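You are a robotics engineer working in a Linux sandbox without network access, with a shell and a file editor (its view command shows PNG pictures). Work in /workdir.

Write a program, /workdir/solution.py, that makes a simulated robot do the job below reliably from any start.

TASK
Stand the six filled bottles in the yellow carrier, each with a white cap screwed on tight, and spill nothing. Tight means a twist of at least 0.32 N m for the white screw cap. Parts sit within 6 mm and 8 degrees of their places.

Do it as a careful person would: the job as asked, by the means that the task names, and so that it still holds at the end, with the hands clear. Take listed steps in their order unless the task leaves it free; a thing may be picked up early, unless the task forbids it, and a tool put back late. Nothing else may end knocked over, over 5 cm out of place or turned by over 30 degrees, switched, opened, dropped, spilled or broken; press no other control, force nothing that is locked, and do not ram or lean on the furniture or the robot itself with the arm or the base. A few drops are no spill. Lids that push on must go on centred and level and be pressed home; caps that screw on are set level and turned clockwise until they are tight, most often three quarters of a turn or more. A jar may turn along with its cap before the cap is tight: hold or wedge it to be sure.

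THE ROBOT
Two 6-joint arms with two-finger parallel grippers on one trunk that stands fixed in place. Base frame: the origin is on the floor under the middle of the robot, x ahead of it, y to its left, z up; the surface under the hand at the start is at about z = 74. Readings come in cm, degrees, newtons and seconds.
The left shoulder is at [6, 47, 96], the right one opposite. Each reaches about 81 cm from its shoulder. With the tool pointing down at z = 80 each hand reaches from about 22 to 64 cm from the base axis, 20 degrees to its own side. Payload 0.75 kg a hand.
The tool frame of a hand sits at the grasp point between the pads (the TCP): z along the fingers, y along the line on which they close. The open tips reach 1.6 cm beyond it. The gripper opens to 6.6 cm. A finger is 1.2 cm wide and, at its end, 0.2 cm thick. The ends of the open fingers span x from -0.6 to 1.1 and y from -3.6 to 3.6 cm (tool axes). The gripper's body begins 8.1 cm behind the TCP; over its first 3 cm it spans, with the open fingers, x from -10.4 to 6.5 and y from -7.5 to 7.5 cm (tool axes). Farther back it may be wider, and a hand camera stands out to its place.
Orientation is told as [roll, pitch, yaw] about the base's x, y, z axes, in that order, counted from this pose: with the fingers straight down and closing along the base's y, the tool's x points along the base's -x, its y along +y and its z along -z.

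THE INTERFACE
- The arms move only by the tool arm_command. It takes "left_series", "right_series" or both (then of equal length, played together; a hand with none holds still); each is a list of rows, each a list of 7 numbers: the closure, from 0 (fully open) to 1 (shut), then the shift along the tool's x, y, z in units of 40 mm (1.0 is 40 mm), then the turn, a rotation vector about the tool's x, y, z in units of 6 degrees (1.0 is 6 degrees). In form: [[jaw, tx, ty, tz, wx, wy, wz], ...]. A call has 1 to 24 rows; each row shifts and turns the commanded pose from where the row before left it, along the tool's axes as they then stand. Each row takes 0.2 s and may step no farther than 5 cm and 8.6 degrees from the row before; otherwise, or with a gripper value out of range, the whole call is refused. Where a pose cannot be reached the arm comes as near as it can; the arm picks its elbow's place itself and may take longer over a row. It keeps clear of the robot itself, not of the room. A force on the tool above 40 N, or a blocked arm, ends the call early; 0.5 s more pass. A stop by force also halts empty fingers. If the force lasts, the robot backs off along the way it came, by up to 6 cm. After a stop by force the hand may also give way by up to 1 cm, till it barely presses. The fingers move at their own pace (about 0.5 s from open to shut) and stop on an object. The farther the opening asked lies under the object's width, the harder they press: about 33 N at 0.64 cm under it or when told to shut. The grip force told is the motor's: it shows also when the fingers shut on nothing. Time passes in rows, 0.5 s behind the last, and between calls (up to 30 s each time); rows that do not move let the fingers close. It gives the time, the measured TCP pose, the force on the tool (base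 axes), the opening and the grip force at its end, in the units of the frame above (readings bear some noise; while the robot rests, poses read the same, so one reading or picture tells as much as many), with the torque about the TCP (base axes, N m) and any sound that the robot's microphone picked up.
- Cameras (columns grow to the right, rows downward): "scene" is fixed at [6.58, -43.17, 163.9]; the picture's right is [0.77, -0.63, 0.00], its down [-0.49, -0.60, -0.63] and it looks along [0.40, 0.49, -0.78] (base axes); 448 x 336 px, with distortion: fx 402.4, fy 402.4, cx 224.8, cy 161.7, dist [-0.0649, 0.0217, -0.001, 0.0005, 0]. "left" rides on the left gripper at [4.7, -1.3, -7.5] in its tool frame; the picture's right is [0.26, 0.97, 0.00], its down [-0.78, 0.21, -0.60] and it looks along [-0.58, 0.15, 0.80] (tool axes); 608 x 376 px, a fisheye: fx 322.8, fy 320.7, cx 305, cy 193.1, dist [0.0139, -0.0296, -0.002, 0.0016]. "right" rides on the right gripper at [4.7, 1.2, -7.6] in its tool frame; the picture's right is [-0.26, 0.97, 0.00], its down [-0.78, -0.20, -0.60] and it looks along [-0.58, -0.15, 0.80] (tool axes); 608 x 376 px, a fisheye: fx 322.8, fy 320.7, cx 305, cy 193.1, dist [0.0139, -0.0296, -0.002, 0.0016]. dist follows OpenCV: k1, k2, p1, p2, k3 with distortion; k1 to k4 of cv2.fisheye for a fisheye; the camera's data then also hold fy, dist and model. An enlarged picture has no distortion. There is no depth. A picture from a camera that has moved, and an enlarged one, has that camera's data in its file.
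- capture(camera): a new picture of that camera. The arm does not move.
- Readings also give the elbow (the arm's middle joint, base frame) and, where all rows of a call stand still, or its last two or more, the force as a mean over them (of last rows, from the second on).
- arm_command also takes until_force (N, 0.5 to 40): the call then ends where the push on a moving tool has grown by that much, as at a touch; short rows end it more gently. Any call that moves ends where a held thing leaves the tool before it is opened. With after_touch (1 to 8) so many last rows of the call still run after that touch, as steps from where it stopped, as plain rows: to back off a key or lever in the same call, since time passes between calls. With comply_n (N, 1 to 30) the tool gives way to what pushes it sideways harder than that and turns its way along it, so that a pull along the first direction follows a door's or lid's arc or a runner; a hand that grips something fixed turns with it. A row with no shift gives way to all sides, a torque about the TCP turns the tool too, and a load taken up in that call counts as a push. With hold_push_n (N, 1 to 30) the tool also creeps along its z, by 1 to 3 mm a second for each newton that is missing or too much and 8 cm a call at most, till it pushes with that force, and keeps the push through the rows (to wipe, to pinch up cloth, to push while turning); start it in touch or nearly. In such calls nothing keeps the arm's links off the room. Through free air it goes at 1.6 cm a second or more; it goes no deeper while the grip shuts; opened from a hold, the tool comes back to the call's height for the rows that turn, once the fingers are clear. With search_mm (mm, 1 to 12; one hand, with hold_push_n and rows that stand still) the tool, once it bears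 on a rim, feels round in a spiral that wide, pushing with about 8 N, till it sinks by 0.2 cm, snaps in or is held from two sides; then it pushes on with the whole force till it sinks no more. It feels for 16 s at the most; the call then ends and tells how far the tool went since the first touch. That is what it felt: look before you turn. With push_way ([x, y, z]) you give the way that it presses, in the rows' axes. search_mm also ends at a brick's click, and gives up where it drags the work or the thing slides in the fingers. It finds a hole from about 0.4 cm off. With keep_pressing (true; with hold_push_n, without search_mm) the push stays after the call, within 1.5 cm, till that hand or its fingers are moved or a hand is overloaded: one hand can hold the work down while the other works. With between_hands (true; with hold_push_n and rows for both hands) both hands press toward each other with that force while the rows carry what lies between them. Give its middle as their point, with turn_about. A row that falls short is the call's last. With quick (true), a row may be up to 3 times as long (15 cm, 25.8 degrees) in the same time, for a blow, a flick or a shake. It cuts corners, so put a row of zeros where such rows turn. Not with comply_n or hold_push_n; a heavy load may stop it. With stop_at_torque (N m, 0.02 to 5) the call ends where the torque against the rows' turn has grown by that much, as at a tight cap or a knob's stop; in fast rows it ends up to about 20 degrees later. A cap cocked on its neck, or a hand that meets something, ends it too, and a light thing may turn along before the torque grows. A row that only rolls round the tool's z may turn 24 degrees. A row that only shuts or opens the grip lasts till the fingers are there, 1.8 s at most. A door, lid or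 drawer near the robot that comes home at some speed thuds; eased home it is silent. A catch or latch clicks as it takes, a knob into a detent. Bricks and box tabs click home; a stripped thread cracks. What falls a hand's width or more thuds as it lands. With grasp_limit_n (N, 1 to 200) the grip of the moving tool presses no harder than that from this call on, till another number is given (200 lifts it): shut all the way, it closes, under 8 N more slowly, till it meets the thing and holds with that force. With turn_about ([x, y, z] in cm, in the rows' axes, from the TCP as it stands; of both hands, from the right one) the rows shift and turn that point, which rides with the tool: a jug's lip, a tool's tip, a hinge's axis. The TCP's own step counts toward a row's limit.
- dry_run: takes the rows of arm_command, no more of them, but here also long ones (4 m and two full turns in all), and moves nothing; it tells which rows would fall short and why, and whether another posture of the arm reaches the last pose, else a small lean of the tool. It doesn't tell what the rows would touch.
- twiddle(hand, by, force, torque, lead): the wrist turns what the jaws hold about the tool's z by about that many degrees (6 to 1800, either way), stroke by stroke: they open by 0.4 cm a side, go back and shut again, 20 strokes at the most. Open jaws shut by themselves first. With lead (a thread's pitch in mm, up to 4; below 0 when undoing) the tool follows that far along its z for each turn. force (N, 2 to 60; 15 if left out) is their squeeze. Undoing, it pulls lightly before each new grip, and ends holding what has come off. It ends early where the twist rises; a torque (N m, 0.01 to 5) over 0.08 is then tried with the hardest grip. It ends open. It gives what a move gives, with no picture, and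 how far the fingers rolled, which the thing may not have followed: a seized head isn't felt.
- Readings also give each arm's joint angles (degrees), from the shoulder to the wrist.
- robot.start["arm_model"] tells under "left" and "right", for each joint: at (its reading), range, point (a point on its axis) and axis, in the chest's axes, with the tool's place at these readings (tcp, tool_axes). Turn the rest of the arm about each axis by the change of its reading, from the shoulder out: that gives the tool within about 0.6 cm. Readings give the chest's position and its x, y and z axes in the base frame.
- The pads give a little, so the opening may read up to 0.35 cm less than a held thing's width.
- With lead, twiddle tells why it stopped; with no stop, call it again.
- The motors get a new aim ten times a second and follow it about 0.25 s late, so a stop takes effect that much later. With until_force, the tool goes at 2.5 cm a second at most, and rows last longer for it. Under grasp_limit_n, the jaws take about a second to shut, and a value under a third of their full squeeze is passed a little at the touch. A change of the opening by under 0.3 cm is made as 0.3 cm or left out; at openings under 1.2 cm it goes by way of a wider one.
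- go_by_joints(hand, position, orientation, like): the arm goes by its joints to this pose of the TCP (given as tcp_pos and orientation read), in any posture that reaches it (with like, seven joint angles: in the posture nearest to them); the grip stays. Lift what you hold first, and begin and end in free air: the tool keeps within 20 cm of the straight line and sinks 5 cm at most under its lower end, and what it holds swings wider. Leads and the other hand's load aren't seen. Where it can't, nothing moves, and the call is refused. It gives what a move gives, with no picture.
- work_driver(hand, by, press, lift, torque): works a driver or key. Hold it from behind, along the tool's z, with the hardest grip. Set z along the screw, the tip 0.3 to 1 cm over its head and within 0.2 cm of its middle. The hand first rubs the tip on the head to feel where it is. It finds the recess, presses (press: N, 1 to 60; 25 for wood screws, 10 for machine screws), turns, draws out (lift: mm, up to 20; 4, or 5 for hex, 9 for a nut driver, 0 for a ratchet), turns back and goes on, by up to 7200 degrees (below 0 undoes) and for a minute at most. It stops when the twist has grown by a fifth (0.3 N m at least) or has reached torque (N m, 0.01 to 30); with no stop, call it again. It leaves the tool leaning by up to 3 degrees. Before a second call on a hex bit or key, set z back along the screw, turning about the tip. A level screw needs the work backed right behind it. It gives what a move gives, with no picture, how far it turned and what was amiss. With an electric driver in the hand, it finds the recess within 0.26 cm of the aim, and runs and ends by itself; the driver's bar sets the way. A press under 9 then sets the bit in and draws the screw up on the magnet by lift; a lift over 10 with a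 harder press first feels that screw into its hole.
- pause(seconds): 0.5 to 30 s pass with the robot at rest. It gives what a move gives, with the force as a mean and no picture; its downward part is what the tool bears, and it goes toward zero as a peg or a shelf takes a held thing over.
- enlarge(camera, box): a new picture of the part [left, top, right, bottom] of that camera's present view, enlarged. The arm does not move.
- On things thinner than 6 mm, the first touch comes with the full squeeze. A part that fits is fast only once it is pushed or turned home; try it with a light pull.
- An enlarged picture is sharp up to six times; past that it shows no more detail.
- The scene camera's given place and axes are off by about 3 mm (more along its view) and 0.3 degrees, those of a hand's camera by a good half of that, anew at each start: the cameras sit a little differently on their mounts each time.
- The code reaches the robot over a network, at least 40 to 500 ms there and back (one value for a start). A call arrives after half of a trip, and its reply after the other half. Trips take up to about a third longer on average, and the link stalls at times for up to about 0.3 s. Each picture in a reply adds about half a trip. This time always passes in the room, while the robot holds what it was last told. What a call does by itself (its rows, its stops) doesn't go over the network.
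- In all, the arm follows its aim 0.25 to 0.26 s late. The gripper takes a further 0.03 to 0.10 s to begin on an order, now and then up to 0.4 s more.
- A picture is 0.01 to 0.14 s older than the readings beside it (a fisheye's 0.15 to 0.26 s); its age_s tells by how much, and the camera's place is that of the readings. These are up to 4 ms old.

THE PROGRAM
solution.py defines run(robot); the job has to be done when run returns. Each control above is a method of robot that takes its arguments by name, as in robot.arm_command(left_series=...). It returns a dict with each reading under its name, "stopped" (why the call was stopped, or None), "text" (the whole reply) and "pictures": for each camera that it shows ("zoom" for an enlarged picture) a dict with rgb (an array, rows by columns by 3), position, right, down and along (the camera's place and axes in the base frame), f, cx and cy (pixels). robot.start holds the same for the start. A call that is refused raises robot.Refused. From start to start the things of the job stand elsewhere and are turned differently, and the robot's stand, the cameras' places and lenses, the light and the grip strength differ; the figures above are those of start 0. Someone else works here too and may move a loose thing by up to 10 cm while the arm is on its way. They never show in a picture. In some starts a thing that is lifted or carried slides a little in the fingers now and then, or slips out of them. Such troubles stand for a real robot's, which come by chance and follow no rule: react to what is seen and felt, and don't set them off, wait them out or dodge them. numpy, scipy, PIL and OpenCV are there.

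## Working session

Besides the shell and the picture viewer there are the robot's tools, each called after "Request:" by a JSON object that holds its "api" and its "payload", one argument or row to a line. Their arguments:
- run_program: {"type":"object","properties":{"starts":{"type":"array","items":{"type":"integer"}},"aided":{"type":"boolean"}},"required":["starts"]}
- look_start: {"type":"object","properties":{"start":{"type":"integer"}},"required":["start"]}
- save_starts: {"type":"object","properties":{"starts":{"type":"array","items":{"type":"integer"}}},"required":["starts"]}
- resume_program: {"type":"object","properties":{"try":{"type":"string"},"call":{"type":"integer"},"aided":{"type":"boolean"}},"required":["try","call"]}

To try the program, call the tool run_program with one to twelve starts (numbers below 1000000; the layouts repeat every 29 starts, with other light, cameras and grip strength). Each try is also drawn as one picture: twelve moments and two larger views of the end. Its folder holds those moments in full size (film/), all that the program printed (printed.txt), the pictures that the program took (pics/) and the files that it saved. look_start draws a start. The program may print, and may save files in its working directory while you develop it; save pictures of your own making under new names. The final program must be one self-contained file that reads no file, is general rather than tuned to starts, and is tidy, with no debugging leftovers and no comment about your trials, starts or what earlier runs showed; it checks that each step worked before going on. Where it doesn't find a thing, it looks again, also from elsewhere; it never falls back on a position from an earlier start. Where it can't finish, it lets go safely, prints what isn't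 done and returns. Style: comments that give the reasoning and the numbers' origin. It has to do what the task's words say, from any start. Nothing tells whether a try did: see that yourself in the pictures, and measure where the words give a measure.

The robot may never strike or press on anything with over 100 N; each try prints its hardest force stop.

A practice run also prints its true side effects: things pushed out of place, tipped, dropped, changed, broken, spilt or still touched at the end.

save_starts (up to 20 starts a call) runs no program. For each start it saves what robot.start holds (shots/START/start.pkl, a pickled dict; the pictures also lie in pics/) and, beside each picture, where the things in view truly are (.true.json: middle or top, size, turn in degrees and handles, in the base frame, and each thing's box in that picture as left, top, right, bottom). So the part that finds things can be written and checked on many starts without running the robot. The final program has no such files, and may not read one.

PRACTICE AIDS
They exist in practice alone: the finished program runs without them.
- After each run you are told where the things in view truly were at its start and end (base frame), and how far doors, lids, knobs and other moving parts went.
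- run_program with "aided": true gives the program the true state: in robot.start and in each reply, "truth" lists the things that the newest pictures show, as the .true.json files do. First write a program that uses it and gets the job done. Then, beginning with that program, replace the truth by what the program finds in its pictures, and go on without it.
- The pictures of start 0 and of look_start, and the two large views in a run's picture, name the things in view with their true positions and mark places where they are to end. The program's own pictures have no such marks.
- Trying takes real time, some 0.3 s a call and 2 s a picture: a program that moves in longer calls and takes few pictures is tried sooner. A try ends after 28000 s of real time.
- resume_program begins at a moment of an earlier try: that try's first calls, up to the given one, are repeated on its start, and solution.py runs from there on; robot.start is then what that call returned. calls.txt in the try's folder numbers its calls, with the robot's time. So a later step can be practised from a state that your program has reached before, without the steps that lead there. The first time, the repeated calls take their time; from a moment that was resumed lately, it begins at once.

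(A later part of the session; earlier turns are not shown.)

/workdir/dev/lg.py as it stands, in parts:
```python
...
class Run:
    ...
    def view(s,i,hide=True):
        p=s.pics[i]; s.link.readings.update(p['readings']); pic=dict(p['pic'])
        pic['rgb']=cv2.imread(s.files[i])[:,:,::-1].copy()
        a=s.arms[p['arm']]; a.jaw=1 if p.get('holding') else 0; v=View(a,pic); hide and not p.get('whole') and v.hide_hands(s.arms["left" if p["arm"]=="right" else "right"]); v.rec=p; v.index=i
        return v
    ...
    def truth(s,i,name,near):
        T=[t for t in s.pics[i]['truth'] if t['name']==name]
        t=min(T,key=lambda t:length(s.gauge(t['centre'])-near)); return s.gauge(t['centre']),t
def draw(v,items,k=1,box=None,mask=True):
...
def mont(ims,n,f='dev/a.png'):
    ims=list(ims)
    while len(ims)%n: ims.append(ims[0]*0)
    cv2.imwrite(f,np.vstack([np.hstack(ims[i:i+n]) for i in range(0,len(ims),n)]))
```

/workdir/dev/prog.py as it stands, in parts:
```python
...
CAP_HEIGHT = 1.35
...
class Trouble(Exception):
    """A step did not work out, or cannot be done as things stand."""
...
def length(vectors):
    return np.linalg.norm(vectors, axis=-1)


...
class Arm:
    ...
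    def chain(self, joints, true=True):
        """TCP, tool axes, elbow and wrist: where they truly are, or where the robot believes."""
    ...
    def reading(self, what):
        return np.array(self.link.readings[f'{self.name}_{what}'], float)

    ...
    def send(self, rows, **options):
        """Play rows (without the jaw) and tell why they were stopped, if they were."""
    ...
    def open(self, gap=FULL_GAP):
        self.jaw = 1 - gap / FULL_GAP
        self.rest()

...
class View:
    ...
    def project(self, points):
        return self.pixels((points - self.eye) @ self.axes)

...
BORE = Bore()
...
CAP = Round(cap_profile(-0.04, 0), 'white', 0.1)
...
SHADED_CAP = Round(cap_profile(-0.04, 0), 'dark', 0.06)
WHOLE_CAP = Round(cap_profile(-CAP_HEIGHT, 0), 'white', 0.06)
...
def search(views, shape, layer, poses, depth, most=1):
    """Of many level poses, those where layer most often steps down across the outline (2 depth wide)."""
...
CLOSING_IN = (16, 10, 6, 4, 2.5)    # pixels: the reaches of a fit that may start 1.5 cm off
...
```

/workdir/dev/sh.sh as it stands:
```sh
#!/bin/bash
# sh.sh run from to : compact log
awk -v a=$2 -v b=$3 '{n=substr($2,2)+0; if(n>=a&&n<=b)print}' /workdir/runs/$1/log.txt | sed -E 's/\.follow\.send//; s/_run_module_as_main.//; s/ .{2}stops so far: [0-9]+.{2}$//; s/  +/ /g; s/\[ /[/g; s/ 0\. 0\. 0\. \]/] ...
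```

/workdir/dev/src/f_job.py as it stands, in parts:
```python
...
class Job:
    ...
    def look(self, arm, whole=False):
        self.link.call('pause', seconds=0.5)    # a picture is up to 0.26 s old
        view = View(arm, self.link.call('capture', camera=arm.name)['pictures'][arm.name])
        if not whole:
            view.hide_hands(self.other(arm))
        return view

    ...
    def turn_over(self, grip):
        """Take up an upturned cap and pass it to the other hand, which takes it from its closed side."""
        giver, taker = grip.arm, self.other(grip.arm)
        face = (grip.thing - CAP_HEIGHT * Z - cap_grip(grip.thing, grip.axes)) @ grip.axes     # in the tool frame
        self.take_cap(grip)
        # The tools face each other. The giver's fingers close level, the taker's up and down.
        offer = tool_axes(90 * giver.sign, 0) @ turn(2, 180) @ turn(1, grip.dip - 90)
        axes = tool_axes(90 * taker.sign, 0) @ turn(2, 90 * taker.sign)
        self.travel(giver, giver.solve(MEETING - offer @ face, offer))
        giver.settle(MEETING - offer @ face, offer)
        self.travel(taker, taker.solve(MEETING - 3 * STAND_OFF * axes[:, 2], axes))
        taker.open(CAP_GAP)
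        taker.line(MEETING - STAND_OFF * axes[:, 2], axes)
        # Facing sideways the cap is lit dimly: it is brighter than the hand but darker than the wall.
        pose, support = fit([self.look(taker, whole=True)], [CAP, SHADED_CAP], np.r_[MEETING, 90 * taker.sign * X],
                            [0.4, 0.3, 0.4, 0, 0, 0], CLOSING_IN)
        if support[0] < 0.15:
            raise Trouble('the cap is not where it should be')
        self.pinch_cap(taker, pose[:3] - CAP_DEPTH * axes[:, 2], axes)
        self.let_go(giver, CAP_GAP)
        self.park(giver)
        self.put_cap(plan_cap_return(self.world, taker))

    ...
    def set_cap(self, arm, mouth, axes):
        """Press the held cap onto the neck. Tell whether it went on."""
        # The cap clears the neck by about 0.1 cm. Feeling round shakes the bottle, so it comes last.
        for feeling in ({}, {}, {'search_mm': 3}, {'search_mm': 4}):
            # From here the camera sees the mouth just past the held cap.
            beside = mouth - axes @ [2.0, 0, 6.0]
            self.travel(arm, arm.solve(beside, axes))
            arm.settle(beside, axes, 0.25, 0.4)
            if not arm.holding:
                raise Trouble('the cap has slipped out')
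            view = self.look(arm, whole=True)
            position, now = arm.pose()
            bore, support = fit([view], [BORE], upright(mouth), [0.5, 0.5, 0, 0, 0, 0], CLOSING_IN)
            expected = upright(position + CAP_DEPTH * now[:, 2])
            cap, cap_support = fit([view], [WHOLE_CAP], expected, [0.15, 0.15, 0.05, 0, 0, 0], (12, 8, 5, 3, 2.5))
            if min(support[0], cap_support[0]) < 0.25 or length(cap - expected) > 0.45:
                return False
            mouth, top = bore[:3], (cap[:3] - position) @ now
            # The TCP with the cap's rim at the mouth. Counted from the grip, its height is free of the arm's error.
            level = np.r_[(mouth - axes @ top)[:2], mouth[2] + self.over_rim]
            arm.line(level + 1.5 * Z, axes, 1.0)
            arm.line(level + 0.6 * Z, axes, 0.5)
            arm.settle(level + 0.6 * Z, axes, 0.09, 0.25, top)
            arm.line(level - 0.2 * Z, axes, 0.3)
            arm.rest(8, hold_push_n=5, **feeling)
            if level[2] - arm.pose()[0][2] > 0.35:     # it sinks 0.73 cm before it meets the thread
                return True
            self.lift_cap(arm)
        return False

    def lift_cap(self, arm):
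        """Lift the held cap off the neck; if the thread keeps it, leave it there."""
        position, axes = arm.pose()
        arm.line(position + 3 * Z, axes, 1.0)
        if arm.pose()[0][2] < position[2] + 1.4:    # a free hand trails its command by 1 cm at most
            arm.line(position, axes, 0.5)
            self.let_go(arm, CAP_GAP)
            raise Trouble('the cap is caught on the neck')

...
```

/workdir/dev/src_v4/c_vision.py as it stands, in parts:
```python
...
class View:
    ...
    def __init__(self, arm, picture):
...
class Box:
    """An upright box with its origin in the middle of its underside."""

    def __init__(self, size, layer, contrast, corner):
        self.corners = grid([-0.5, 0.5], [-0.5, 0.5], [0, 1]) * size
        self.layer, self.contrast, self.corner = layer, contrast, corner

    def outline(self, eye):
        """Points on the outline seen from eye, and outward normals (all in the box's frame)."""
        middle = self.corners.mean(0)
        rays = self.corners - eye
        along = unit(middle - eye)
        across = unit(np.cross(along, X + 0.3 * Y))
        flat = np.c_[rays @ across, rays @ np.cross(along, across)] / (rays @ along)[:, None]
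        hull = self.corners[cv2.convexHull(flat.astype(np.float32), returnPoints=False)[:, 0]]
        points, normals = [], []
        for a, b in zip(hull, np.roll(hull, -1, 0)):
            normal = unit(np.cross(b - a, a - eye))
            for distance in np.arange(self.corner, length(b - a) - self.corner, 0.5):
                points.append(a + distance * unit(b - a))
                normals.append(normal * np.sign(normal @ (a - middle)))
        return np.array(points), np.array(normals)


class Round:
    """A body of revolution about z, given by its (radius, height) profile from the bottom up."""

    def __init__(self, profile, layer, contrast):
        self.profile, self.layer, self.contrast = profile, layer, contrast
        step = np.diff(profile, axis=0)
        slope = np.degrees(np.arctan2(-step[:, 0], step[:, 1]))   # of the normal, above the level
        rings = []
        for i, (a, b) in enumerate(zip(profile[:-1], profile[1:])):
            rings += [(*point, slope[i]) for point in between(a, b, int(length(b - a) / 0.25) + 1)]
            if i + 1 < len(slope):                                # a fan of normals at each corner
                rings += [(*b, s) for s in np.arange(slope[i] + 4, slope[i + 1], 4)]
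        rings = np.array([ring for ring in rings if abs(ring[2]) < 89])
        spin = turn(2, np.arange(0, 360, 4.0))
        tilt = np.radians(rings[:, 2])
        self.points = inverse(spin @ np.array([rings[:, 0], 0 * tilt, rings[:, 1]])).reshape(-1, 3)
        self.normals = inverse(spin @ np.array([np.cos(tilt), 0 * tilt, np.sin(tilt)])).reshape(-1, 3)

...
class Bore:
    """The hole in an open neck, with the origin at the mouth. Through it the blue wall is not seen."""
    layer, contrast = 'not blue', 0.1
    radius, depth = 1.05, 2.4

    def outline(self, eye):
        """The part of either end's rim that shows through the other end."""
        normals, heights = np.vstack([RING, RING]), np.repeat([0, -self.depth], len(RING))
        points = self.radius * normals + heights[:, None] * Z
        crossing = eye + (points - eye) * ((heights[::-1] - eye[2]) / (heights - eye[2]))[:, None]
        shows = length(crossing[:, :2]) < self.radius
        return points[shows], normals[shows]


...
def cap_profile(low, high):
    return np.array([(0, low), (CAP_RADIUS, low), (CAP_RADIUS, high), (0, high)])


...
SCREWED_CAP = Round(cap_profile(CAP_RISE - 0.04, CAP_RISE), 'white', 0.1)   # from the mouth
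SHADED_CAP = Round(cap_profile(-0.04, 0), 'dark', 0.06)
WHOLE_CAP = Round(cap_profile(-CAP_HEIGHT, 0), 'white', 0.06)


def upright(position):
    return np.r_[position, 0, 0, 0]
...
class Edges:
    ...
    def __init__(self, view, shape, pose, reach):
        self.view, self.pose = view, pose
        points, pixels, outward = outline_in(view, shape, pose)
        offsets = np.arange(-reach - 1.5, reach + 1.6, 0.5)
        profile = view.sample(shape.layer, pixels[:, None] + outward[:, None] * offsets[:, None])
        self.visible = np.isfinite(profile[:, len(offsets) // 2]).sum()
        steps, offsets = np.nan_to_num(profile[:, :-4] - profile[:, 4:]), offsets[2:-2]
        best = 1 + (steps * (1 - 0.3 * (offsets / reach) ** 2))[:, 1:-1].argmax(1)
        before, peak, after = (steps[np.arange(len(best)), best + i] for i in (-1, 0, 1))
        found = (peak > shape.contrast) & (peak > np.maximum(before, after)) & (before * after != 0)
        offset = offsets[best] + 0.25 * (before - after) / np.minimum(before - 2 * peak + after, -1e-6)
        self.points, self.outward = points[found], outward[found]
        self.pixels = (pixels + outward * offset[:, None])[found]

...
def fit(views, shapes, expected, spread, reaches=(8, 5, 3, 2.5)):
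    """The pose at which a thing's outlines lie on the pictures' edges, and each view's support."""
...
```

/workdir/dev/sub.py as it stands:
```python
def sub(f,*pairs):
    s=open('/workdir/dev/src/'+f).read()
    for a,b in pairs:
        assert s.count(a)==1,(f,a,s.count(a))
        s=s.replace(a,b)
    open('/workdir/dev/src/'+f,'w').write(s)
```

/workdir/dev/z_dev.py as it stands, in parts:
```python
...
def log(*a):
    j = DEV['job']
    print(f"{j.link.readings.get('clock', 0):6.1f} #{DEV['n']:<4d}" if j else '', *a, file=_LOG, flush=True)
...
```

```bash
cd /workdir; bash dev/sh.sh 025_start13 324 336 190; echo; bash dev/sh.sh 025_start26 130 139 210; echo; bash dev/sh.sh 025_start26 276 283 210; echo; bash dev/sh.sh 025_start26 501 513 260
```

```text
 647.5 #324 _screw2.roll.send l 6 {'hold_push_n': 5} p [32.39 4.55 99.37] z [0. -0.02 -1. ] q [57.6 28.4 62. 2.2 88.5 91.3] F [0. -0.5 2.3] Tz 0.03 -0.04 gap 2.96 32.5
 647.5 #324 INJECT caught
 647.5 #325 TRUTH partly bottle [32.41 4.44 86.7 ] top 98.5 tilt 1 yaw 25.0 | ew cap [32.4 4.64 98.3 ] top 99.0 tilt 1 yaw -175.0
 647.5 #325 >> lift_cap
 649.4 #326 line l 4 p [32.44 4.57 100.05] z [-0.02 0.02 -1. ] q [57.5 30.7 56.8 2.3 94. 90.9] F [-2.6 4.1 -16.4] Tz 0.0 -0.01 gap 2.96 33.1
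 650.5 #327 line l 2 p [32.68 4.55 99.79] z [0.01 -0.01 -1. ] q [57.5 28.6 60.7 1.8 89.4 91.2] F [2.8 -3.1 -4.8] Tz -0.01 0.06 gap 2.96 33.1
 651.6 #328 open.rest.send l 1 p [32.48 4.52 100.6 ] z [0.02 -0.03 -1. ] q [57.7 27.6 60.9 1.8 89.2 91.4] F [0.5 -1.8 -0.9] Tz -0.03 0.02 gap 4.59 0.1
 653.9 #329 line l 8 p [32.31 4.65 106.87] z [0.03 -0.04 -1. ] q [57.8 28.6 47.1 1.9 101.2 91.3] F [-3.3 3.9 -2.2] Tz 0.01 0.02 gap 4.59 0.1
 653.9 #329 TROUBLE lift_cap the cap is caught on the neck
 654.9 #330 open.rest.send l 1 p [32.31 4.65 106.89] z [0.03 -0.04 -1. ] q [57.8 28.6 47.1 1.9 101.3 91.3] F [-2.4 3.2 -1.4] Tz 0.02 -0.01 gap 4.59 0.1
 658.4 #331 glide l 14 p [30.35 40.93 122.24] z [0.35 -0.06 -0.94] q [14.8 -26.2 85.5 0.1 99.9 15.2] F [0.9 -0.2 2.1] Tz 0.0 -0.01 gap 4.59 0.1
 659.5 #332 open.rest.send r 1 p [32.9 3.54 89.06] z [-0.24 0.96 -0.17] q [44.3 41.7 96. 107.1 63.2 -140.9] F [-1. -0.9 0.9] Tz 0.0 0.07 gap 6.55 0.0
 661.8 #333 line r 8 p [34.35 -2.15 89.95] z [-0.24 0.96 -0.17] q [37.4 37.1 103.4 102.6 68.2 -142.4] F [2.2 2.2 -2.1] Tz -0.04 0.0 gap 6.55 0.2
 667.4 #334 glide r 24 p [31.03 -21.69 116.13] z [-0.12 0.65 -0.75] q [23.8 -10.4 91.8 40.2 88.3 -46.8] F [0. 0.7 -1.1] Tz -0.04 0.02 gap 6.55 0.1
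 670.5 #335 glide r 12 p [30.41 -40.16 122.62] z [0.35 0.09 -0.93] q [15.4 -25.3 84.2 -0.1 100.7 15.1] F [-0.8 -0.1 -1.5] Tz 0.01 0.01 gap 6.55 0.1
 670.5 #335 TROUBLE cap_bottle the left arm does not reach [32.2 4.9 112.9]
 670.5 #335 TROUBLE step the left arm does not reach [32.2 4.9 112.9]
 670.5 #335 >> survey
 671.4 #336 open.rest.send r 1 p [30.41 -40.16 122.64] z [0.35 0.09 -0.93] q [15.4 -25.4 84.2 -0.1 100.6 15.1] F [0. -0.4 -1. ] Tz 0.02 0.01 gap 6.55 0.0

 284.3 #130 line r 1 p [42.29 13.76 88.85] z [0.89 0.42 -0.17] q [69.8 59.3 57.8 -99.9 45.2 119.4] F [-0.4 -4.3 0.7] Tz -0.05 -0.01 gap 6.6 0.1
 286.6 #131 shut.rest.send r 2 {'grasp_limit_n': 19} p [42.42 13.81 88.83] z [0.89 0.42 -0.17] q [69.7 59.6 57.4 -100.2 45.1 119.5] F [0.2 0.5 -0.2] Tz -0.1 0.0 gap 4.84 17.0
 286.6 #132 TRUTH held bottle [42.98 14.21 86.7 ] top 98.4 tilt 0 yaw -85.0 | ew cap [34.38 14.06 75.7 ] top 76.3 tilt 0 yaw 101.0
 286.6 #132 >> set_cap
 290.1 #133 glide l 9 p [42.07 15.26 103.85] z [0. 0.01 -1. ] q [41.6 25.1 59.1 -1.6 95.5 149.6] F [-2.3 2.4 -1.3] Tz 0.01 0.05 gap 2.99 33.1
 291.0 #134 line l 1 p [42.59 16.14 104.25] z [-0. 0.01 -1. ] q [40.3 25.1 58.5 -1.4 96.6 148.9] F [0.4 -0.6 -1.2] Tz -0.04 0.06 gap 2.99 32.8
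 291.9 #135 line l 1 p [42.37 15.85 104.58] z [0. -0.01 -1. ] q [40.5 24.5 58.7 -1. 96.1 148.8] F [3.4 -3. 1.4] Tz -0.01 0.01 gap 2.99 33.0
 293.2 #137 LOOK 28 cap_bottle.fasten.set_cap left
 293.2 #137 FIT cap_bottle.fasten.set_cap BORE [42.73 14.16 98.4] moved [-0.2 0.16 0.] sup [0.64] bottle [42.88 14.21 86.7 ] top 98.4 tilt 0 yaw -85.0
 293.2 #137 FIT cap_bottle.fasten.set_cap WHOLE_CAP [42.19 15.93 104.11] moved [-0.15 0.1 -0.] sup [0.18] ew cap [42.39 16.22 103.6 ] top 104.2 tilt 0 yaw 140.0
 293.2 #138 TRUTH set False bottle [42.88 14.21 86.7 ] top 98.4 tilt 0 yaw -85.0 | ew cap [42.39 16.22 103.6 ] top 104.2 tilt 0 yaw 140.0
 297.8 #139 glide l 16 p [29.88 40.49 122.73] z [0.34 -0.12 -0.94] q [13.6 -26.3 84.8 0.8 100.5 14.2] F [1.4 0.3 1.2] Tz 0.03 0.03 gap 2.99 33.1

 583.2 #276 glide l 17 p [31.13 -1.21 104.91] z [0.17 -0.35 -0.92] q [62.3 21.4 66.1 -0.5 69.2 -60.9] F [-0.6 3.2 -1.9] Tz -0.04 -0.01 gap 6.6 0.1
 584.3 #277 open.rest.send l 1 p [31.17 -1.32 104.97] z [0.17 -0.35 -0.92] q [62.3 21.5 65.8 -0.4 69.1 -61. ] F [-1.2 3.4 -1.6] Tz 0.02 0.0 gap 4.6 0.0
 585.5 #279 LOOK 55 cap_bottle.take_cap.approach left
 585.5 #279 CHECK [0.98 0.93 0.99] [0.37 0.93 1. ]
 588.7 #280 glide l 10 p [30.32 -0.38 83.03] z [0. -0.01 -1. ] q [62.9 43.5 67.6 -1.2 68. -59.4] F [0.2 0.2 0.9] Tz 0.01 -0.04 gap 4.6 0.1
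 589.9 #282 LOOK 56 cap_bottle.take_cap.approach left
 589.9 #282 CHECK [] []
 589.9 #282 FIT take_cap.sight_cap.fit_cap CAP [30.26 -0.44 76.35] moved [0. 0. 0. 0. 0. 0.] sup [0.] ew cap [34.66 -5.84 75.7 ] top 76.3 tilt 0 yaw 135.0
 589.9 #282 TROUBLE take_cap the cap is not where it should be
 589.9 #282 TROUBLE cap_bottle the cap is not where it should be
 589.9 #282 TROUBLE step the cap is not where it should be
 589.9 #282 >> survey
 591.3 #283 open.rest.send r 1 p [29.99 -41.59 122.1 ] z [0.34 0.04 -0.94] q [14.1 -26.8 86.1 0.6 99.8 14.6] F [1.5 0.9 0.2] Tz 0.0 0.04 gap 6.6 0.0

 964.7 #501 _screw2.roll.send r 13 {'hold_push_n': 5} p [36.73 -20.22 99.43] z [0.01 -0. -1. ] q [40.4 9.7 90.2 3.1 78.5 -0.7] F [0.6 -0.4 11.6] Tz 0.05 -0.06 gap 2.97 31.8
 964.7 #501 INJECT caught
 964.7 #502 TRUTH partly bottle [36.58 -20.15 86.7 ] top 98.4 tilt 0 yaw -71.0 | ew cap [36.58 -20.15 98.2 ] top 98.9 tilt 0 yaw 171.0
 964.7 #502 >> lift_cap
 966.6 #503 line r 4 p [36.53 -20.62 101.19] z [-0.01 -0.02 -1. ] q [40.3 9.5 87. 2.9 83.5 0.1] F [-0.9 -2.3 -18.2] Tz 0.0 -0.05 gap 2.99 32.1
 966.6 #503 CAME OFF
 966.6 #503 >> unscrew
 992.0 #505 shut.rest.send r 2 {'grasp_limit_n': 200} p [36.43 -20.56 101.6 ] z [0.01 0. -1. ] q [40.3 7.9 88.4 3.1 81.6 30.2] F [1.4 0.2 0.5] Tz 0.0 -0.02 gap 0.0 25.8
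 992.0 #505 >> lift_cap
 993.5 #506 line r 4 p [36.51 -20.63 104.24] z [0.01 -0. -1. ] q [40.2 7.8 83.4 3.1 87.1 30.3] F [-1.9 -1.5 -1.9] Tz 0.0 -0.01 gap 0.0 25.9
 993.5 #507 TRUTH unscrewed bottle [36.28 -20.35 86.7 ] top 98.5 tilt 1 yaw -72.0 | ew cap [53.19 -1.95 98.5 ] top 99.2 tilt 0 yaw 5.0
 996.4 #508 glide r 9 p [30.46 -40.62 121.7 ] z [0.32 0.02 -0.95] q [17.2 -25.3 85.7 -1.1 99.9 16.8] F [1.7 1.4 1.4] Tz 0.01 -0.01 gap 0.0 25.4
 998.1 #509 open.rest.send l 1 p [35.6 -20.07 88.38] z [0.75 -0.63 -0.17] q [75.2 61.9 54.2 -110.6 36.4 119.9] F [-0.3 -2.5 -0.6] Tz 0.07 0.0 gap 6.56 0.2
1000.4 #510 line l 8 p [31.61 -16.08 89.2 ] z [0.76 -0.63 -0.18] q [78.5 51.4 74.3 -117.3 43. 131.5] F [0.8 -4.7 -2.3] Tz -0.05 0.01 gap 6.56 0.0
1005.9 #511 glide l 24 p [46.65 30.58 119.75] z [0.73 0.31 -0.61] q [41. -2. 81.3 -48.3 76.3 63.6] F [2.7 -1.5 1.1] Tz -0.06 0.02 gap 6.56 0.0
1009.3 #512 glide l 13 p [29.87 40.7 122.28] z [0.33 -0.12 -0.94] q [12.7 -26.8 86.1 1.2 99.8 13.5] F [0.7 -0.7 1.9] Tz 0.05 -0.02 gap 6.56 0.0
1009.3 #512 >> put_cap [30.2 -0.1 76.4]
1013.1 #513 glide r 15 p [30.96 0.42 105.17] z [0.17 0.35 -0.92] q [61.1 19.1 68.5 4.5 67.7 -0.7] F [-2.5 -2.9 -0.9] Tz -0.02 0.02 gap 0.0 26.1
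```

```bash
cd /workdir; cat dev/lg.py; cat dev/v4.py
```

```text
"""load a run's log.pkl -> arms, views"""
import sys,pickle,time,glob; sys.path.insert(0,'dev')
from prog import *
import prog
np.set_printoptions(precision=2,suppress=True,linewidth=200)
class RB: pass
class Run:
    def __init__(s,d):
        s.d=d if '/' in d else 'runs/'+d
        L=pickle.load(open(s.d+'/log.pkl','rb')); s.L=L; s.pics=L['pics']
        s.link=Link.__new__(Link); s.link.readings={}
        s.arms={}; import os; s.files=sorted([f for f in glob.glob(s.d+'/pics/*t.png') if not os.path.basename(f).startswith('000_')],key=lambda f:int(os.path.basename(f).split('_')[0]))
        for h in ('right','left'):
            a=Arm.__new__(Arm); a.link,a.name=s.link,h; a.sign=1 if h=='right' else -1
            a.eye,a.eye_axes,a.shoulder=L['eye'][h]; a.calibration=L['cal'][h].copy(); a.jaw=0; a.came_from=np.zeros(6); a.failed=[]
            s.arms[h]=a
    def view(s,i,hide=True):
        p=s.pics[i]; s.link.readings.update(p['readings']); pic=dict(p['pic'])
        pic['rgb']=cv2.imread(s.files[i])[:,:,::-1].copy()
        a=s.arms[p['arm']]; a.jaw=1 if p.get('holding') else 0; v=View(a,pic); hide and not p.get('whole') and v.hide_hands(s.arms["left" if p["arm"]=="right" else "right"]); v.rec=p; v.index=i
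        return v
    def gauge(s,p):
        c,t=s.L['gauge']; return np.r_[c[:2]+turn(2,c[5])[:2,:2]@(np.array(p[:2])-t[:2]),p[2]]
    def truth(s,i,name,near):
        T=[t for t in s.pics[i]['truth'] if t['name']==name]
        t=min(T,key=lambda t:length(s.gauge(t['centre'])-near)); return s.gauge(t['centre']),t
def draw(v,items,k=1,box=None,mask=True):
    im=v.picture['rgb'][:,:,::-1].copy()
    if mask: im[(v.hidden>0)]=im[(v.hidden>0)]//2+np.array([0,0,60],np.uint8)
    im=cv2.resize(im,None,fx=k,fy=k,interpolation=cv2.INTER_CUBIC)
    for it in items:
        sh,pose=it[:2]; col=it[2] if len(it)>2 else (0,0,255)
        for u in outline_in(v,sh,pose)[1]: cv2.circle(im,tuple(int(a) for a in (u*k+(k-1)/2).round()),0 if k<2 else 1,col,-1)
        if len(it)<3:
            e=Edges(v,sh,pose,2.5)
            for u,m in zip(e.pixels,e.misses()):
                if abs(m)<1: cv2.circle(im,tuple(int(a) for a in (u*k+(k-1)/2).round()),1,(0,255,0),-1)
    if box: im=im[box[1]*k:box[3]*k,box[0]*k:box[2]*k]
    return im
def mont(ims,n,f='dev/a.png'):
    ims=list(ims)
    while len(ims)%n: ims.append(ims[0]*0)
    cv2.imwrite(f,np.vstack([np.hstack(ims[i:i+n]) for i in range(0,len(ims),n)]))
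import sys; sys.path.insert(0,'dev')
from lg import *
ims=[]
for run in sys.argv[1:]:
    R=Run(run)
    for i,p in enumerate(R.pics):
        if p['whole'] and 'turn_over' in p['tag']:
            v=R.view(i); n,e,pose,s=p['fits'][0]; u=v.project(pose[:3]).astype(int)
            im=draw(v,[(CAP,pose)],2,(u[0]-75,u[1]-75,u[0]+75,u[1]+75),mask=False); cv2.putText(im,f'{run} {i} {s[0]:.2f}',(2,12),0,0.45,(0,255,255)); ims.append(im)
mont(ims,4)
```

```bash
cd /workdir; cat > dev/v5.py <<'E'
import sys; sys.path.insert(0,'dev')
from lg import *
ims=[]
for a in sys.argv[1:]:
    run,i=a.split(':'); R=Run(run); i=int(i); v=R.view(i); p=R.pics[i]
    fits={n:(e,pose,s) for n,e,pose,s in p['fits']}; u=v.project(fits['WHOLE_CAP'][1][:3]).astype(int); box=(u[0]-110,max(u[1]-110,0),u[0]+110,max(u[1]-110,0)+200)
    ims.append(draw(v,[],2,box,mask=False))
    im=draw(v,[(BORE,fits['BORE'][1]),(WHOLE_CAP,fits['WHOLE_CAP'][1])],2,box,mask=False); cv2.putText(im,f"{a} {fits['WHOLE_CAP'][2][0]:.2f}",(2,12),0,0.45,(0,255,255)); ims.append(im)
n=len(ims)//2; mont(ims[::2]+ims[1::2],n)
E
grep -h "set_cap WHOLE_CAP" runs/019*/log.txt runs/02[045]*/log.txt | sed -E 's/.*sup \[([0-9.]+) *\].*/\1/' | sort -n | awk '{a[NR]=$1} END{print NR, a[1],a[2],a[3],a[4],a[5],a[int(NR*.05)],a[int(NR*.25)],a[int(NR*.5)],a[NR]}'; grep "LOOK.*set_cap" runs/025_start26/log.txt runs/025_start0/log.txt | cut -c1-90; python dev/v5.py 025_start26:28 024_start26:28 025_start0:$(grep -m1 "LOOK.*set_cap" runs/025_start0/log.txt | awk '{print $4}')
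```

```text
149 0.18 0.27 0.29 0.35 0.36 0.39 0.52 0.66 0.89
runs/025_start26/log.txt: 293.2 #137  LOOK 28 cap_bottle.fasten.set_cap left
runs/025_start26/log.txt: 433.8 #219  LOOK 44 cap_bottle.fasten.set_cap left
runs/025_start26/log.txt: 740.8 #371  LOOK 71 cap_bottle.fasten.set_cap right
runs/025_start26/log.txt: 949.4 #490  LOOK 82 cap_bottle.fasten.set_cap right
runs/025_start26/log.txt:1202.4 #623  LOOK 104 cap_bottle.fasten.set_cap right
runs/025_start26/log.txt:1214.5 #632  LOOK 105 cap_bottle.fasten.set_cap right
runs/025_start0/log.txt: 226.5 #106  LOOK 25 cap_bottle.fasten.set_cap right
runs/025_start0/log.txt: 567.4 #251  LOOK 54 cap_bottle.fasten.set_cap right
runs/025_start0/log.txt: 721.8 #344  LOOK 63 cap_bottle.fasten.set_cap left
```

View /workdir/dev/a.png

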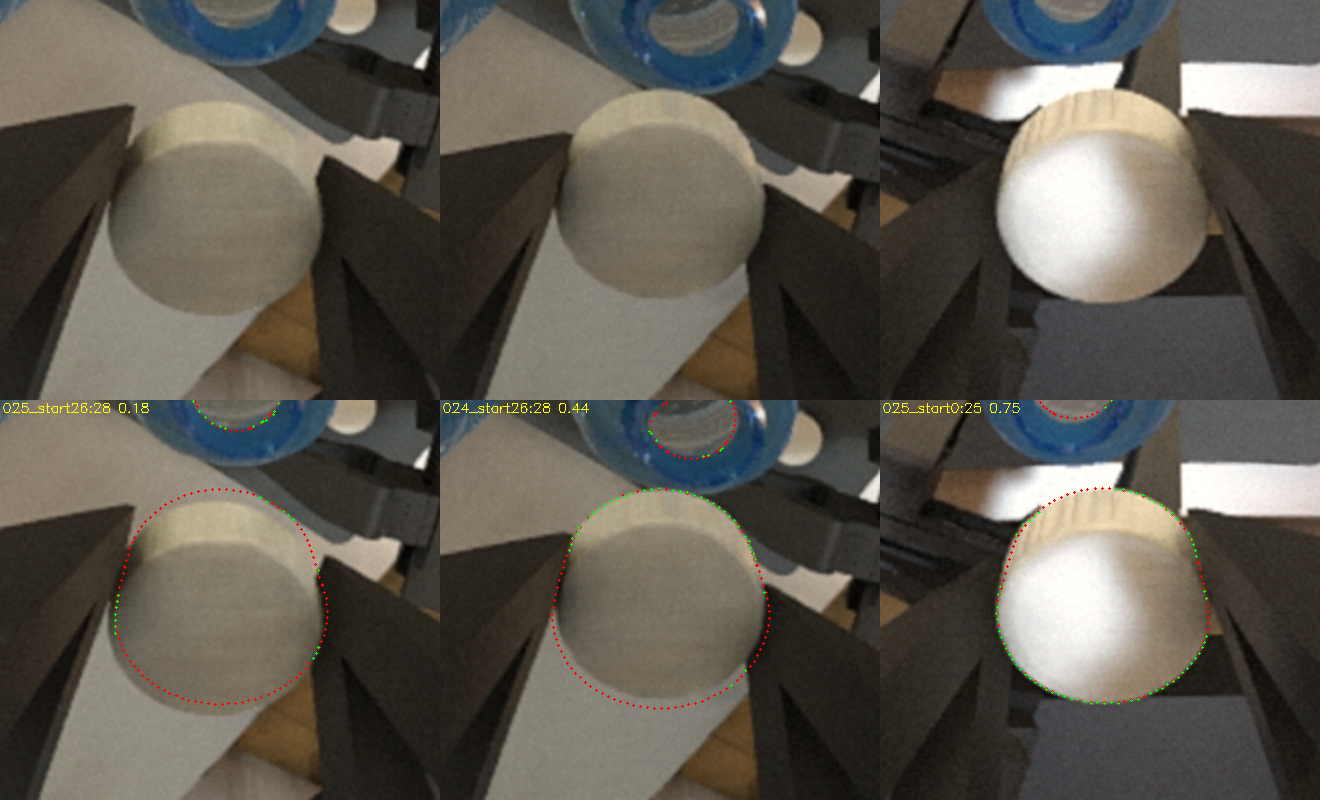

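```bash
cd /workdir; cd dev; python - <<'E'
from sub import sub
sub('c_vision.py',
("""        steps, offsets = np.nan_to_num(profile[:, :-4] - profile[:, 4:]), offsets[2:-2]
""","""        steps, offsets = np.nan_to_num(profile[:, :-4] - profile[:, 4:]), offsets[2:-2]
        if shape.either_way:
            steps = np.abs(steps)
"""),
('''    """An upright box with its origin in the middle of its underside."""
''','''    """An upright box with its origin in the middle of its underside."""
    either_way = False
'''),
("""    def __init__(self, profile, layer, contrast):
        self.profile, self.layer, self.contrast = profile, layer, contrast
""","""    def __init__(self, profile, layer, contrast, either_way=False):
        self.profile, self.layer, self.contrast, self.either_way = profile, layer, contrast, either_way
"""),
("    layer, contrast = 'not blue', 0.1\n","    layer, contrast, either_way = 'not blue', 0.1, False\n"))
E
cd ..; bash dev/build.sh; cat > dev/t23.py <<'E'
import sys; sys.path.insert(0,'dev')
from lg import *
V={'now':([WHOLE_CAP],[.15,.15,.05,0,0,0]),
   'abs':([Round(cap_profile(-CAP_HEIGHT,0),'white',.06,True)],[.15,.15,.05,0,0,0]),
   'abs.04':([Round(cap_profile(-CAP_HEIGHT,0),'white',.04,True)],[.15,.15,.05,0,0,0]),
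   'absz':([Round(cap_profile(-CAP_HEIGHT,0),'white',.04,True)],[.15,.15,.15,0,0,0]),
   'absg':([Round(cap_profile(-CAP_HEIGHT,0),'dark',.04,True)],[.15,.15,.05,0,0,0])}
out={k:[] for k in V}; tags=[]
for d in sorted(glob.glob('runs/02[045]_start*')):
    R=Run(d)
    for i,p in enumerate(R.pics):
        f={n:(e,pose,s) for n,e,pose,s in p['fits']}
        if 'BORE' not in f or not p['truth']: continue
        v=R.view(i); e=f['WHOLE_CAP'][0]; bore=f['BORE'][1]
        try: c,_=R.truth(i,'white screw cap',e[:3]); b,t=R.truth(i,'filled bottle',bore[:3]-11.7*Z)
        except ValueError: continue
        if length((c-e[:3])[:2])>1: continue
        rel=(c-b)[:2]; ax=v.arm.chain(v.joints)[1][:2,:2]; tags.append(f'{d[5:]}:{i}')
        for k,(sh,sp) in V.items():
            pose,s=fit([v],sh,e,sp,(12,8,5,3,2.5)); out[k].append(np.r_[((pose-bore)[:2]-rel)@ax,s[0],length(pose-e)])
for k,o in out.items():
    o=np.array(o); m=o[:,:2].mean(0); r=length(o[:,:2]-m)
    print(k,len(o),'mean',m.round(3),'sd',o[:,:2].std(0).round(3).tolist(),'worst',np.sort(r)[-5:],'sup',np.percentile(o[:,2],[0,2,10,50]),'moved max',o[:,3].max().round(2),[tags[j] for j in np.argsort(-r)[:3]])
E
python dev/t23.py
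```

```text
now 149 mean [0.03 0.01] sd [0.069, 0.065] worst [0.18 0.19 0.21 0.24 0.34] sup [0.18 0.35 0.46 0.66] moved max 0.32 ['024_start26:30', '025_start0:25', '025_start26:28']
abs 149 mean [0.03 0.01] sd [0.068, 0.063] worst [0.17 0.19 0.19 0.24 0.33] sup [0.38 0.49 0.7  0.78] moved max 0.34 ['024_start26:30', '025_start0:25', '024_start26:31']
abs.04 149 mean [0.03 0.01] sd [0.068, 0.062] worst [0.17 0.19 0.19 0.24 0.33] sup [0.39 0.5  0.71 0.78] moved max 0.34 ['024_start26:30', '025_start0:25', '020_start13:26']
absz 149 mean [0.03 0.01] sd [0.066, 0.064] worst [0.18 0.19 0.21 0.23 0.28] sup [0.59 0.68 0.72 0.79] moved max 0.52 ['024_start26:30', '025_start0:25', '024_start26:31']
absg 149 mean [0.03 0.01] sd [0.067, 0.063] worst [0.17 0.18 0.19 0.24 0.33] sup [0.41 0.47 0.71 0.79] moved max 0.34 ['024_start26:30', '025_start0:25', '024_start26:31']
```

```bash
cd /workdir; cat > dev/t24.py <<'E'
import sys; sys.path.insert(0,'dev')
from lg import *
A=Round(cap_profile(-.04,0),'white',.05,True)
for d in sorted(glob.glob('runs/02[2345]_start*')):
    R=Run(d)
    for i,p in enumerate(R.pics):
        if p['whole'] and 'turn_over' in p['tag']:
            v=R.view(i); n,e,pose,s=p['fits'][0]
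            c,_=R.truth(i,'white screw cap',e[:3]); c=c+[0,.675*v.arm.sign*-1,0]
            r=[fit([v],sh,e,[.4,.3,.4,0,0,0],CLOSING_IN) for sh in ([CAP,SHADED_CAP],[A])]
            print(d[5:],i,*[f'{(x[:3]-c)} {s[0]:.2f}' for x,s in r],sep=' | ')
E
python dev/t24.py
```

```text
022_start0 | 22 | [ 0.17 -0.75  0.24] 0.33 | [-0.11 -0.26  0.29] 0.48
022_start0 | 35 | [ 0.   -0.13  0.21] 0.36 | [ 0.01 -0.1   0.22] 0.70
022_start0 | 41 | [0.08 0.38 0.19] 0.36 | [0.35 0.66 0.13] 0.74
022_start0 | 47 | [ 0.2  -0.83  0.2 ] 0.37 | [ 0.19 -0.8   0.2 ] 0.67
022_start13 | 30 | [0.2  0.69 0.07] 0.34 | [-0.16 -0.13  0.1 ] 0.60
022_start13 | 36 | [-0.07  0.43  0.16] 0.30 | [0.2  0.74 0.07] 0.54
022_start13 | 49 | [ 0.27 -0.41  0.15] 0.32 | [ 0.22 -0.33  0.15] 0.62
023_start0 | 22 | [-0.24 -0.06  0.33] 0.35 | [-0.23 -0.1   0.32] 0.58
023_start0 | 28 | [0.37 0.55 0.06] 0.38 | [ 0.01 -0.14  0.12] 0.61
023_start0 | 34 | [-0.28 -0.18  0.23] 0.32 | [ 0.17 -0.8   0.14] 0.46
023_start0 | 60 | [ 0.11 -0.74  0.08] 0.35 | [-0.19 -0.03  0.24] 0.66
023_start0 | 66 | [-0.02 -0.22  0.18] 0.30 | [0.12 0.1  0.22] 0.69
023_start0 | 72 | [-0.13 -0.09  0.26] 0.37 | [-0.13 -0.1   0.27] 0.73
023_start7 | 44 | [ 0.41  0.49 -0.05] 0.41 | [ 0.07 -0.25  0.06] 0.74
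023_start7 | 70 | [-0.09  0.01  0.18] 0.37 | [-0.13  0.07  0.19] 0.76
024_start23 | 87 | [-0.02  0.35  0.1 ] 0.35 | [-0.03  0.36  0.1 ] 0.74
024_start29 | 93 | [-0.03  0.    0.15] 0.37 | [-0.07  0.08  0.17] 0.65
025_start26 | 95 | [-0.15 -0.02  0.04] 0.33 | [-0.18  0.03  0.05] 0.69
```

```bash
cd /workdir; sed -i "s/^A=.*/A=Round(cap_profile(-CAP_HEIGHT,0),'white',.05,True); B=Round(cap_profile(-.04,0),'white',.05,True)/; s/(\[CAP,SHADED_CAP\],\[A\])/([A],[A,B])/" dev/t24.py; python dev/t24.py
```

```text
022_start0 | 22 | [ 0.08 -0.62  0.26] 0.59 | [ 0.1  -0.67  0.26] 0.55
022_start0 | 35 | [0.23 0.38 0.23] 0.60 | [ 0.02 -0.07  0.2 ] 0.69
022_start0 | 41 | [0.26 0.5  0.18] 0.60 | [0.37 0.71 0.14] 0.66
022_start0 | 47 | [ 0.09 -0.63  0.22] 0.69 | [ 0.17 -0.77  0.2 ] 0.58
022_start13 | 30 | [0.12 0.52 0.13] 0.57 | [0.13 0.55 0.12] 0.63
022_start13 | 36 | [0.05 0.55 0.12] 0.51 | [0.14 0.7  0.11] 0.50
022_start13 | 49 | [ 0.21 -0.3   0.15] 0.64 | [ 0.26 -0.4   0.15] 0.65
023_start0 | 22 | [-0.06 -0.4   0.31] 0.48 | [-0.18 -0.2   0.31] 0.53
023_start0 | 28 | [0.23 0.32 0.16] 0.66 | [ 0.03 -0.11  0.12] 0.55
023_start0 | 34 | [-0.15 -0.18  0.18] 0.41 | [ 0.1  -0.82  0.21] 0.53
023_start0 | 60 | [-0.09 -0.2   0.21] 0.76 | [-0.15 -0.11  0.23] 0.67
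023_start0 | 66 | [0.16 0.15 0.21] 0.74 | [0.16 0.17 0.22] 0.69
023_start0 | 72 | [-0.08 -0.2   0.26] 0.78 | [-0.1  -0.17  0.26] 0.73
023_start7 | 44 | [ 0.07 -0.24  0.05] 0.73 | [ 0.08 -0.21  0.05] 0.73
023_start7 | 70 | [-0.04 -0.09  0.17] 0.81 | [-0.09 -0.    0.18] 0.77
024_start23 | 87 | [0.08 0.17 0.09] 0.76 | [0.  0.3 0.1] 0.73
024_start29 | 93 | [ 0.   -0.06  0.15] 0.81 | [-0.03 -0.02  0.16] 0.68
025_start26 | 95 | [-0.13 -0.05  0.04] 0.73 | [-0.15 -0.02  0.04] 0.68
```

```bash
cd /workdir/dev; python - <<'E'
from sub import sub
sub('c_vision.py',
("""SHADED_CAP = Round(cap_profile(-0.04, 0), 'dark', 0.06)
WHOLE_CAP = Round(cap_profile(-CAP_HEIGHT, 0), 'white', 0.06)
""","""WHOLE_CAP = Round(cap_profile(-CAP_HEIGHT, 0), 'white', 0.06)
# In the hand's shade a cap may be darker than what lies behind it.
HELD_CAP = Round(cap_profile(-CAP_HEIGHT, 0), 'white', 0.05, either_way=True)
"""))
sub('f_job.py',
("""        # Facing sideways the cap is lit dimly: it is brighter than the hand but darker than the wall.
        pose, support = fit([self.look(taker, whole=True)], [CAP, SHADED_CAP], np.r_""","""        pose, support = fit([self.look(taker, whole=True)], [HELD_CAP], np.r_"""),
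("""        if support[0] < 0.15:
            raise Trouble('the cap is not where it should be')""","""        if support[0] < 0.35:
            raise Trouble('the cap is not where it should be')"""),
("fit([view], [WHOLE_CAP], expected, [0.15, 0.15, 0.05, 0, 0, 0], (12, 8, 5, 3, 2.5))","fit([view], [HELD_CAP], expected, [0.15, 0.15, 0.15, 0, 0, 0], CLOSING_IN[1:])"),
("if min(support[0], cap_support[0]) < 0.25 or length(cap - expected) > 0.45:","if support[0] < 0.25 or cap_support[0] < 0.4 or length(cap - expected) > 0.7:"),
("""        if arm.pose()[0][2] < position[2] + 1.4:    # a free hand trails its command by 1 cm at most
""","""        # A free hand trails its command by 1 cm at most, and reads less than 8 N of friction.
        if arm.pose()[0][2] < position[2] + 1.4 or arm.reading('force')[2] < -8:
"""))
E
cd ..; bash dev/build.sh; sed -i "s/^V={.*/V={'new':([HELD_CAP],[.15,.15,.15,0,0,0])}; _={0:0,/; s/(12,8,5,3,2.5)/CLOSING_IN[1:]/" dev/t23.py; python dev/t23.py; grep -h -A1 ">> lift_cap" runs/025*/log.txt | grep -o "F \[.*\] Tz" | tr '\n' ' '; grep -h -A1 "set_cap.rest" runs/019*/log.txt runs/02[04]*/log.txt | grep "line.follow" | grep -o "F \[.*\] Tz" | awk '{print $(NF-1)}' | tr '\n' ' '
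```

```text
new 149 mean [0.03 0.01] sd [0.066, 0.063] worst [0.18 0.18 0.19 0.24 0.28] sup [0.45 0.64 0.71 0.79] moved max 0.52 ['024_start26:30', '025_start0:25', '024_start26:31']
F [ 0.   0.7 -1.7] Tz F [ -2.    3.5 -11.5] Tz F [-3.9 -2.5 -2.2] Tz F [ -2.6   4.1 -16.4] Tz F [-1.2 -0.1 -1.5] Tz F [ -2.2   4.3 -16.3] Tz F [-2.1  2.8 -1.3] Tz F [ -0.9  -2.3 -18.2] Tz F [-1.9 -1.5 -1.9] Tz F [ 0.4  0.4 -1.8] Tz -1.5] -0.9] -1.2] -0.9] -1.6] -0.3] -1.4] -1.1] -0.9] -0.6] ] -1.2] -10.9] -1.7] -1.5] -2.1] -0.9] 
```

```bash
cd /workdir/dev; python - <<'E'
from sub import sub
sub('f_job.py',("""        # A free hand trails its command by 1 cm at most, and reads less than 8 N of friction.
        if arm.pose()[0][2] < position[2] + 1.4 or arm.reading('force')[2] < -8:
""","""        if arm.reading('force')[2] < -6.5:      # more than the bottle weighs
"""))
E
cd ..; python - <<'E'
import re,glob,numpy as np
o=[]
for f in glob.glob('runs/019*/log.txt')+glob.glob('runs/02[045]*/log.txt'):
    T=[]
    for l in open(f):
        m=re.search(r'tighten.send.* Tz (\S+) (\S+)',l)
        if m: T.append((float(m[1]),-float(m[2])))
        if 'TWIST' in l:
            T=np.array(T); o.append(T.max(0)); T=[]
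o=np.array(o); print(len(o),'capper',np.percentile(o[:,0],[0,2,10,50,100]),'holder',np.percentile(o[:,1],[0,2,10,50,100]))
E
grep -h "TROUBLE step" runs/01[1-9]*/log.txt runs/02[0-4]*/log.txt | sed -E 's/.*TROUBLE step //; s/row [0-9]+//; s/\[.*\]//' | cut -c1-90 | sort | uniq -c | sort -rn; grep -l "TROUBLE step.*\(bottle is not where\|carrier is not\)" runs/*/log.txt; awk 'length>120{print FILENAME": "FNR": "length}' dev/src/*.py | wc -l;  awk 'length>110' dev/src/*.py | wc -l; cat dev/build.sh
```

```text
191 capper [0.42  0.438 0.46  0.5   0.71 ] holder [0.38 0.39 0.41 0.45 0.62]
     25 no way to go on is found
     17 the left hand cannot look at 
     10 the cap is not on the neck
      8 a bottle is not where it was
      7 the right arm was stopped: stopped in  (right hand): the held thing left the tool; the com
      6 the cap is not where it should be
      6 the cap does not go onto the neck
      4 the left arm was stopped: stopped in  (left hand): the held thing left the tool; the comma
      4 the cap slips before it is tight
      4 the bottle is not where it was
      4 the bottle is not in the fingers
      3 the left arm was stopped: stopped in  (left hand): the arm was blocked; the commanded pose
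      3 the cap is not where it was
      2 the left arm was stopped: stopped in  (left hand): the force on the tool passed its limit 
      1 the right arm was stopped: stopped in  (right hand): the force on the tool passed its limi
      1 the right arm was stopped: stopped in  (right hand): the arm was blocked (hand on the othe
      1 the right arm was stopped: stopped in  (left hand): the arm was blocked (hand on the other
      1 the right arm does not reach 
      1 the carrier is not where it was
      1 the cap is not in the fingers
      1 the cap is cocked
runs/012_start1/log.txt
runs/013_start10/log.txt
runs/013_start3/log.txt
runs/013_start7/log.txt
runs/018_start7/log.txt
runs/019_start21/log.txt
runs/022_start0/log.txt
1
18
#!/bin/bash
cd /workdir; cat dev/src/[a-y]_*.py > dev/prog.py
```

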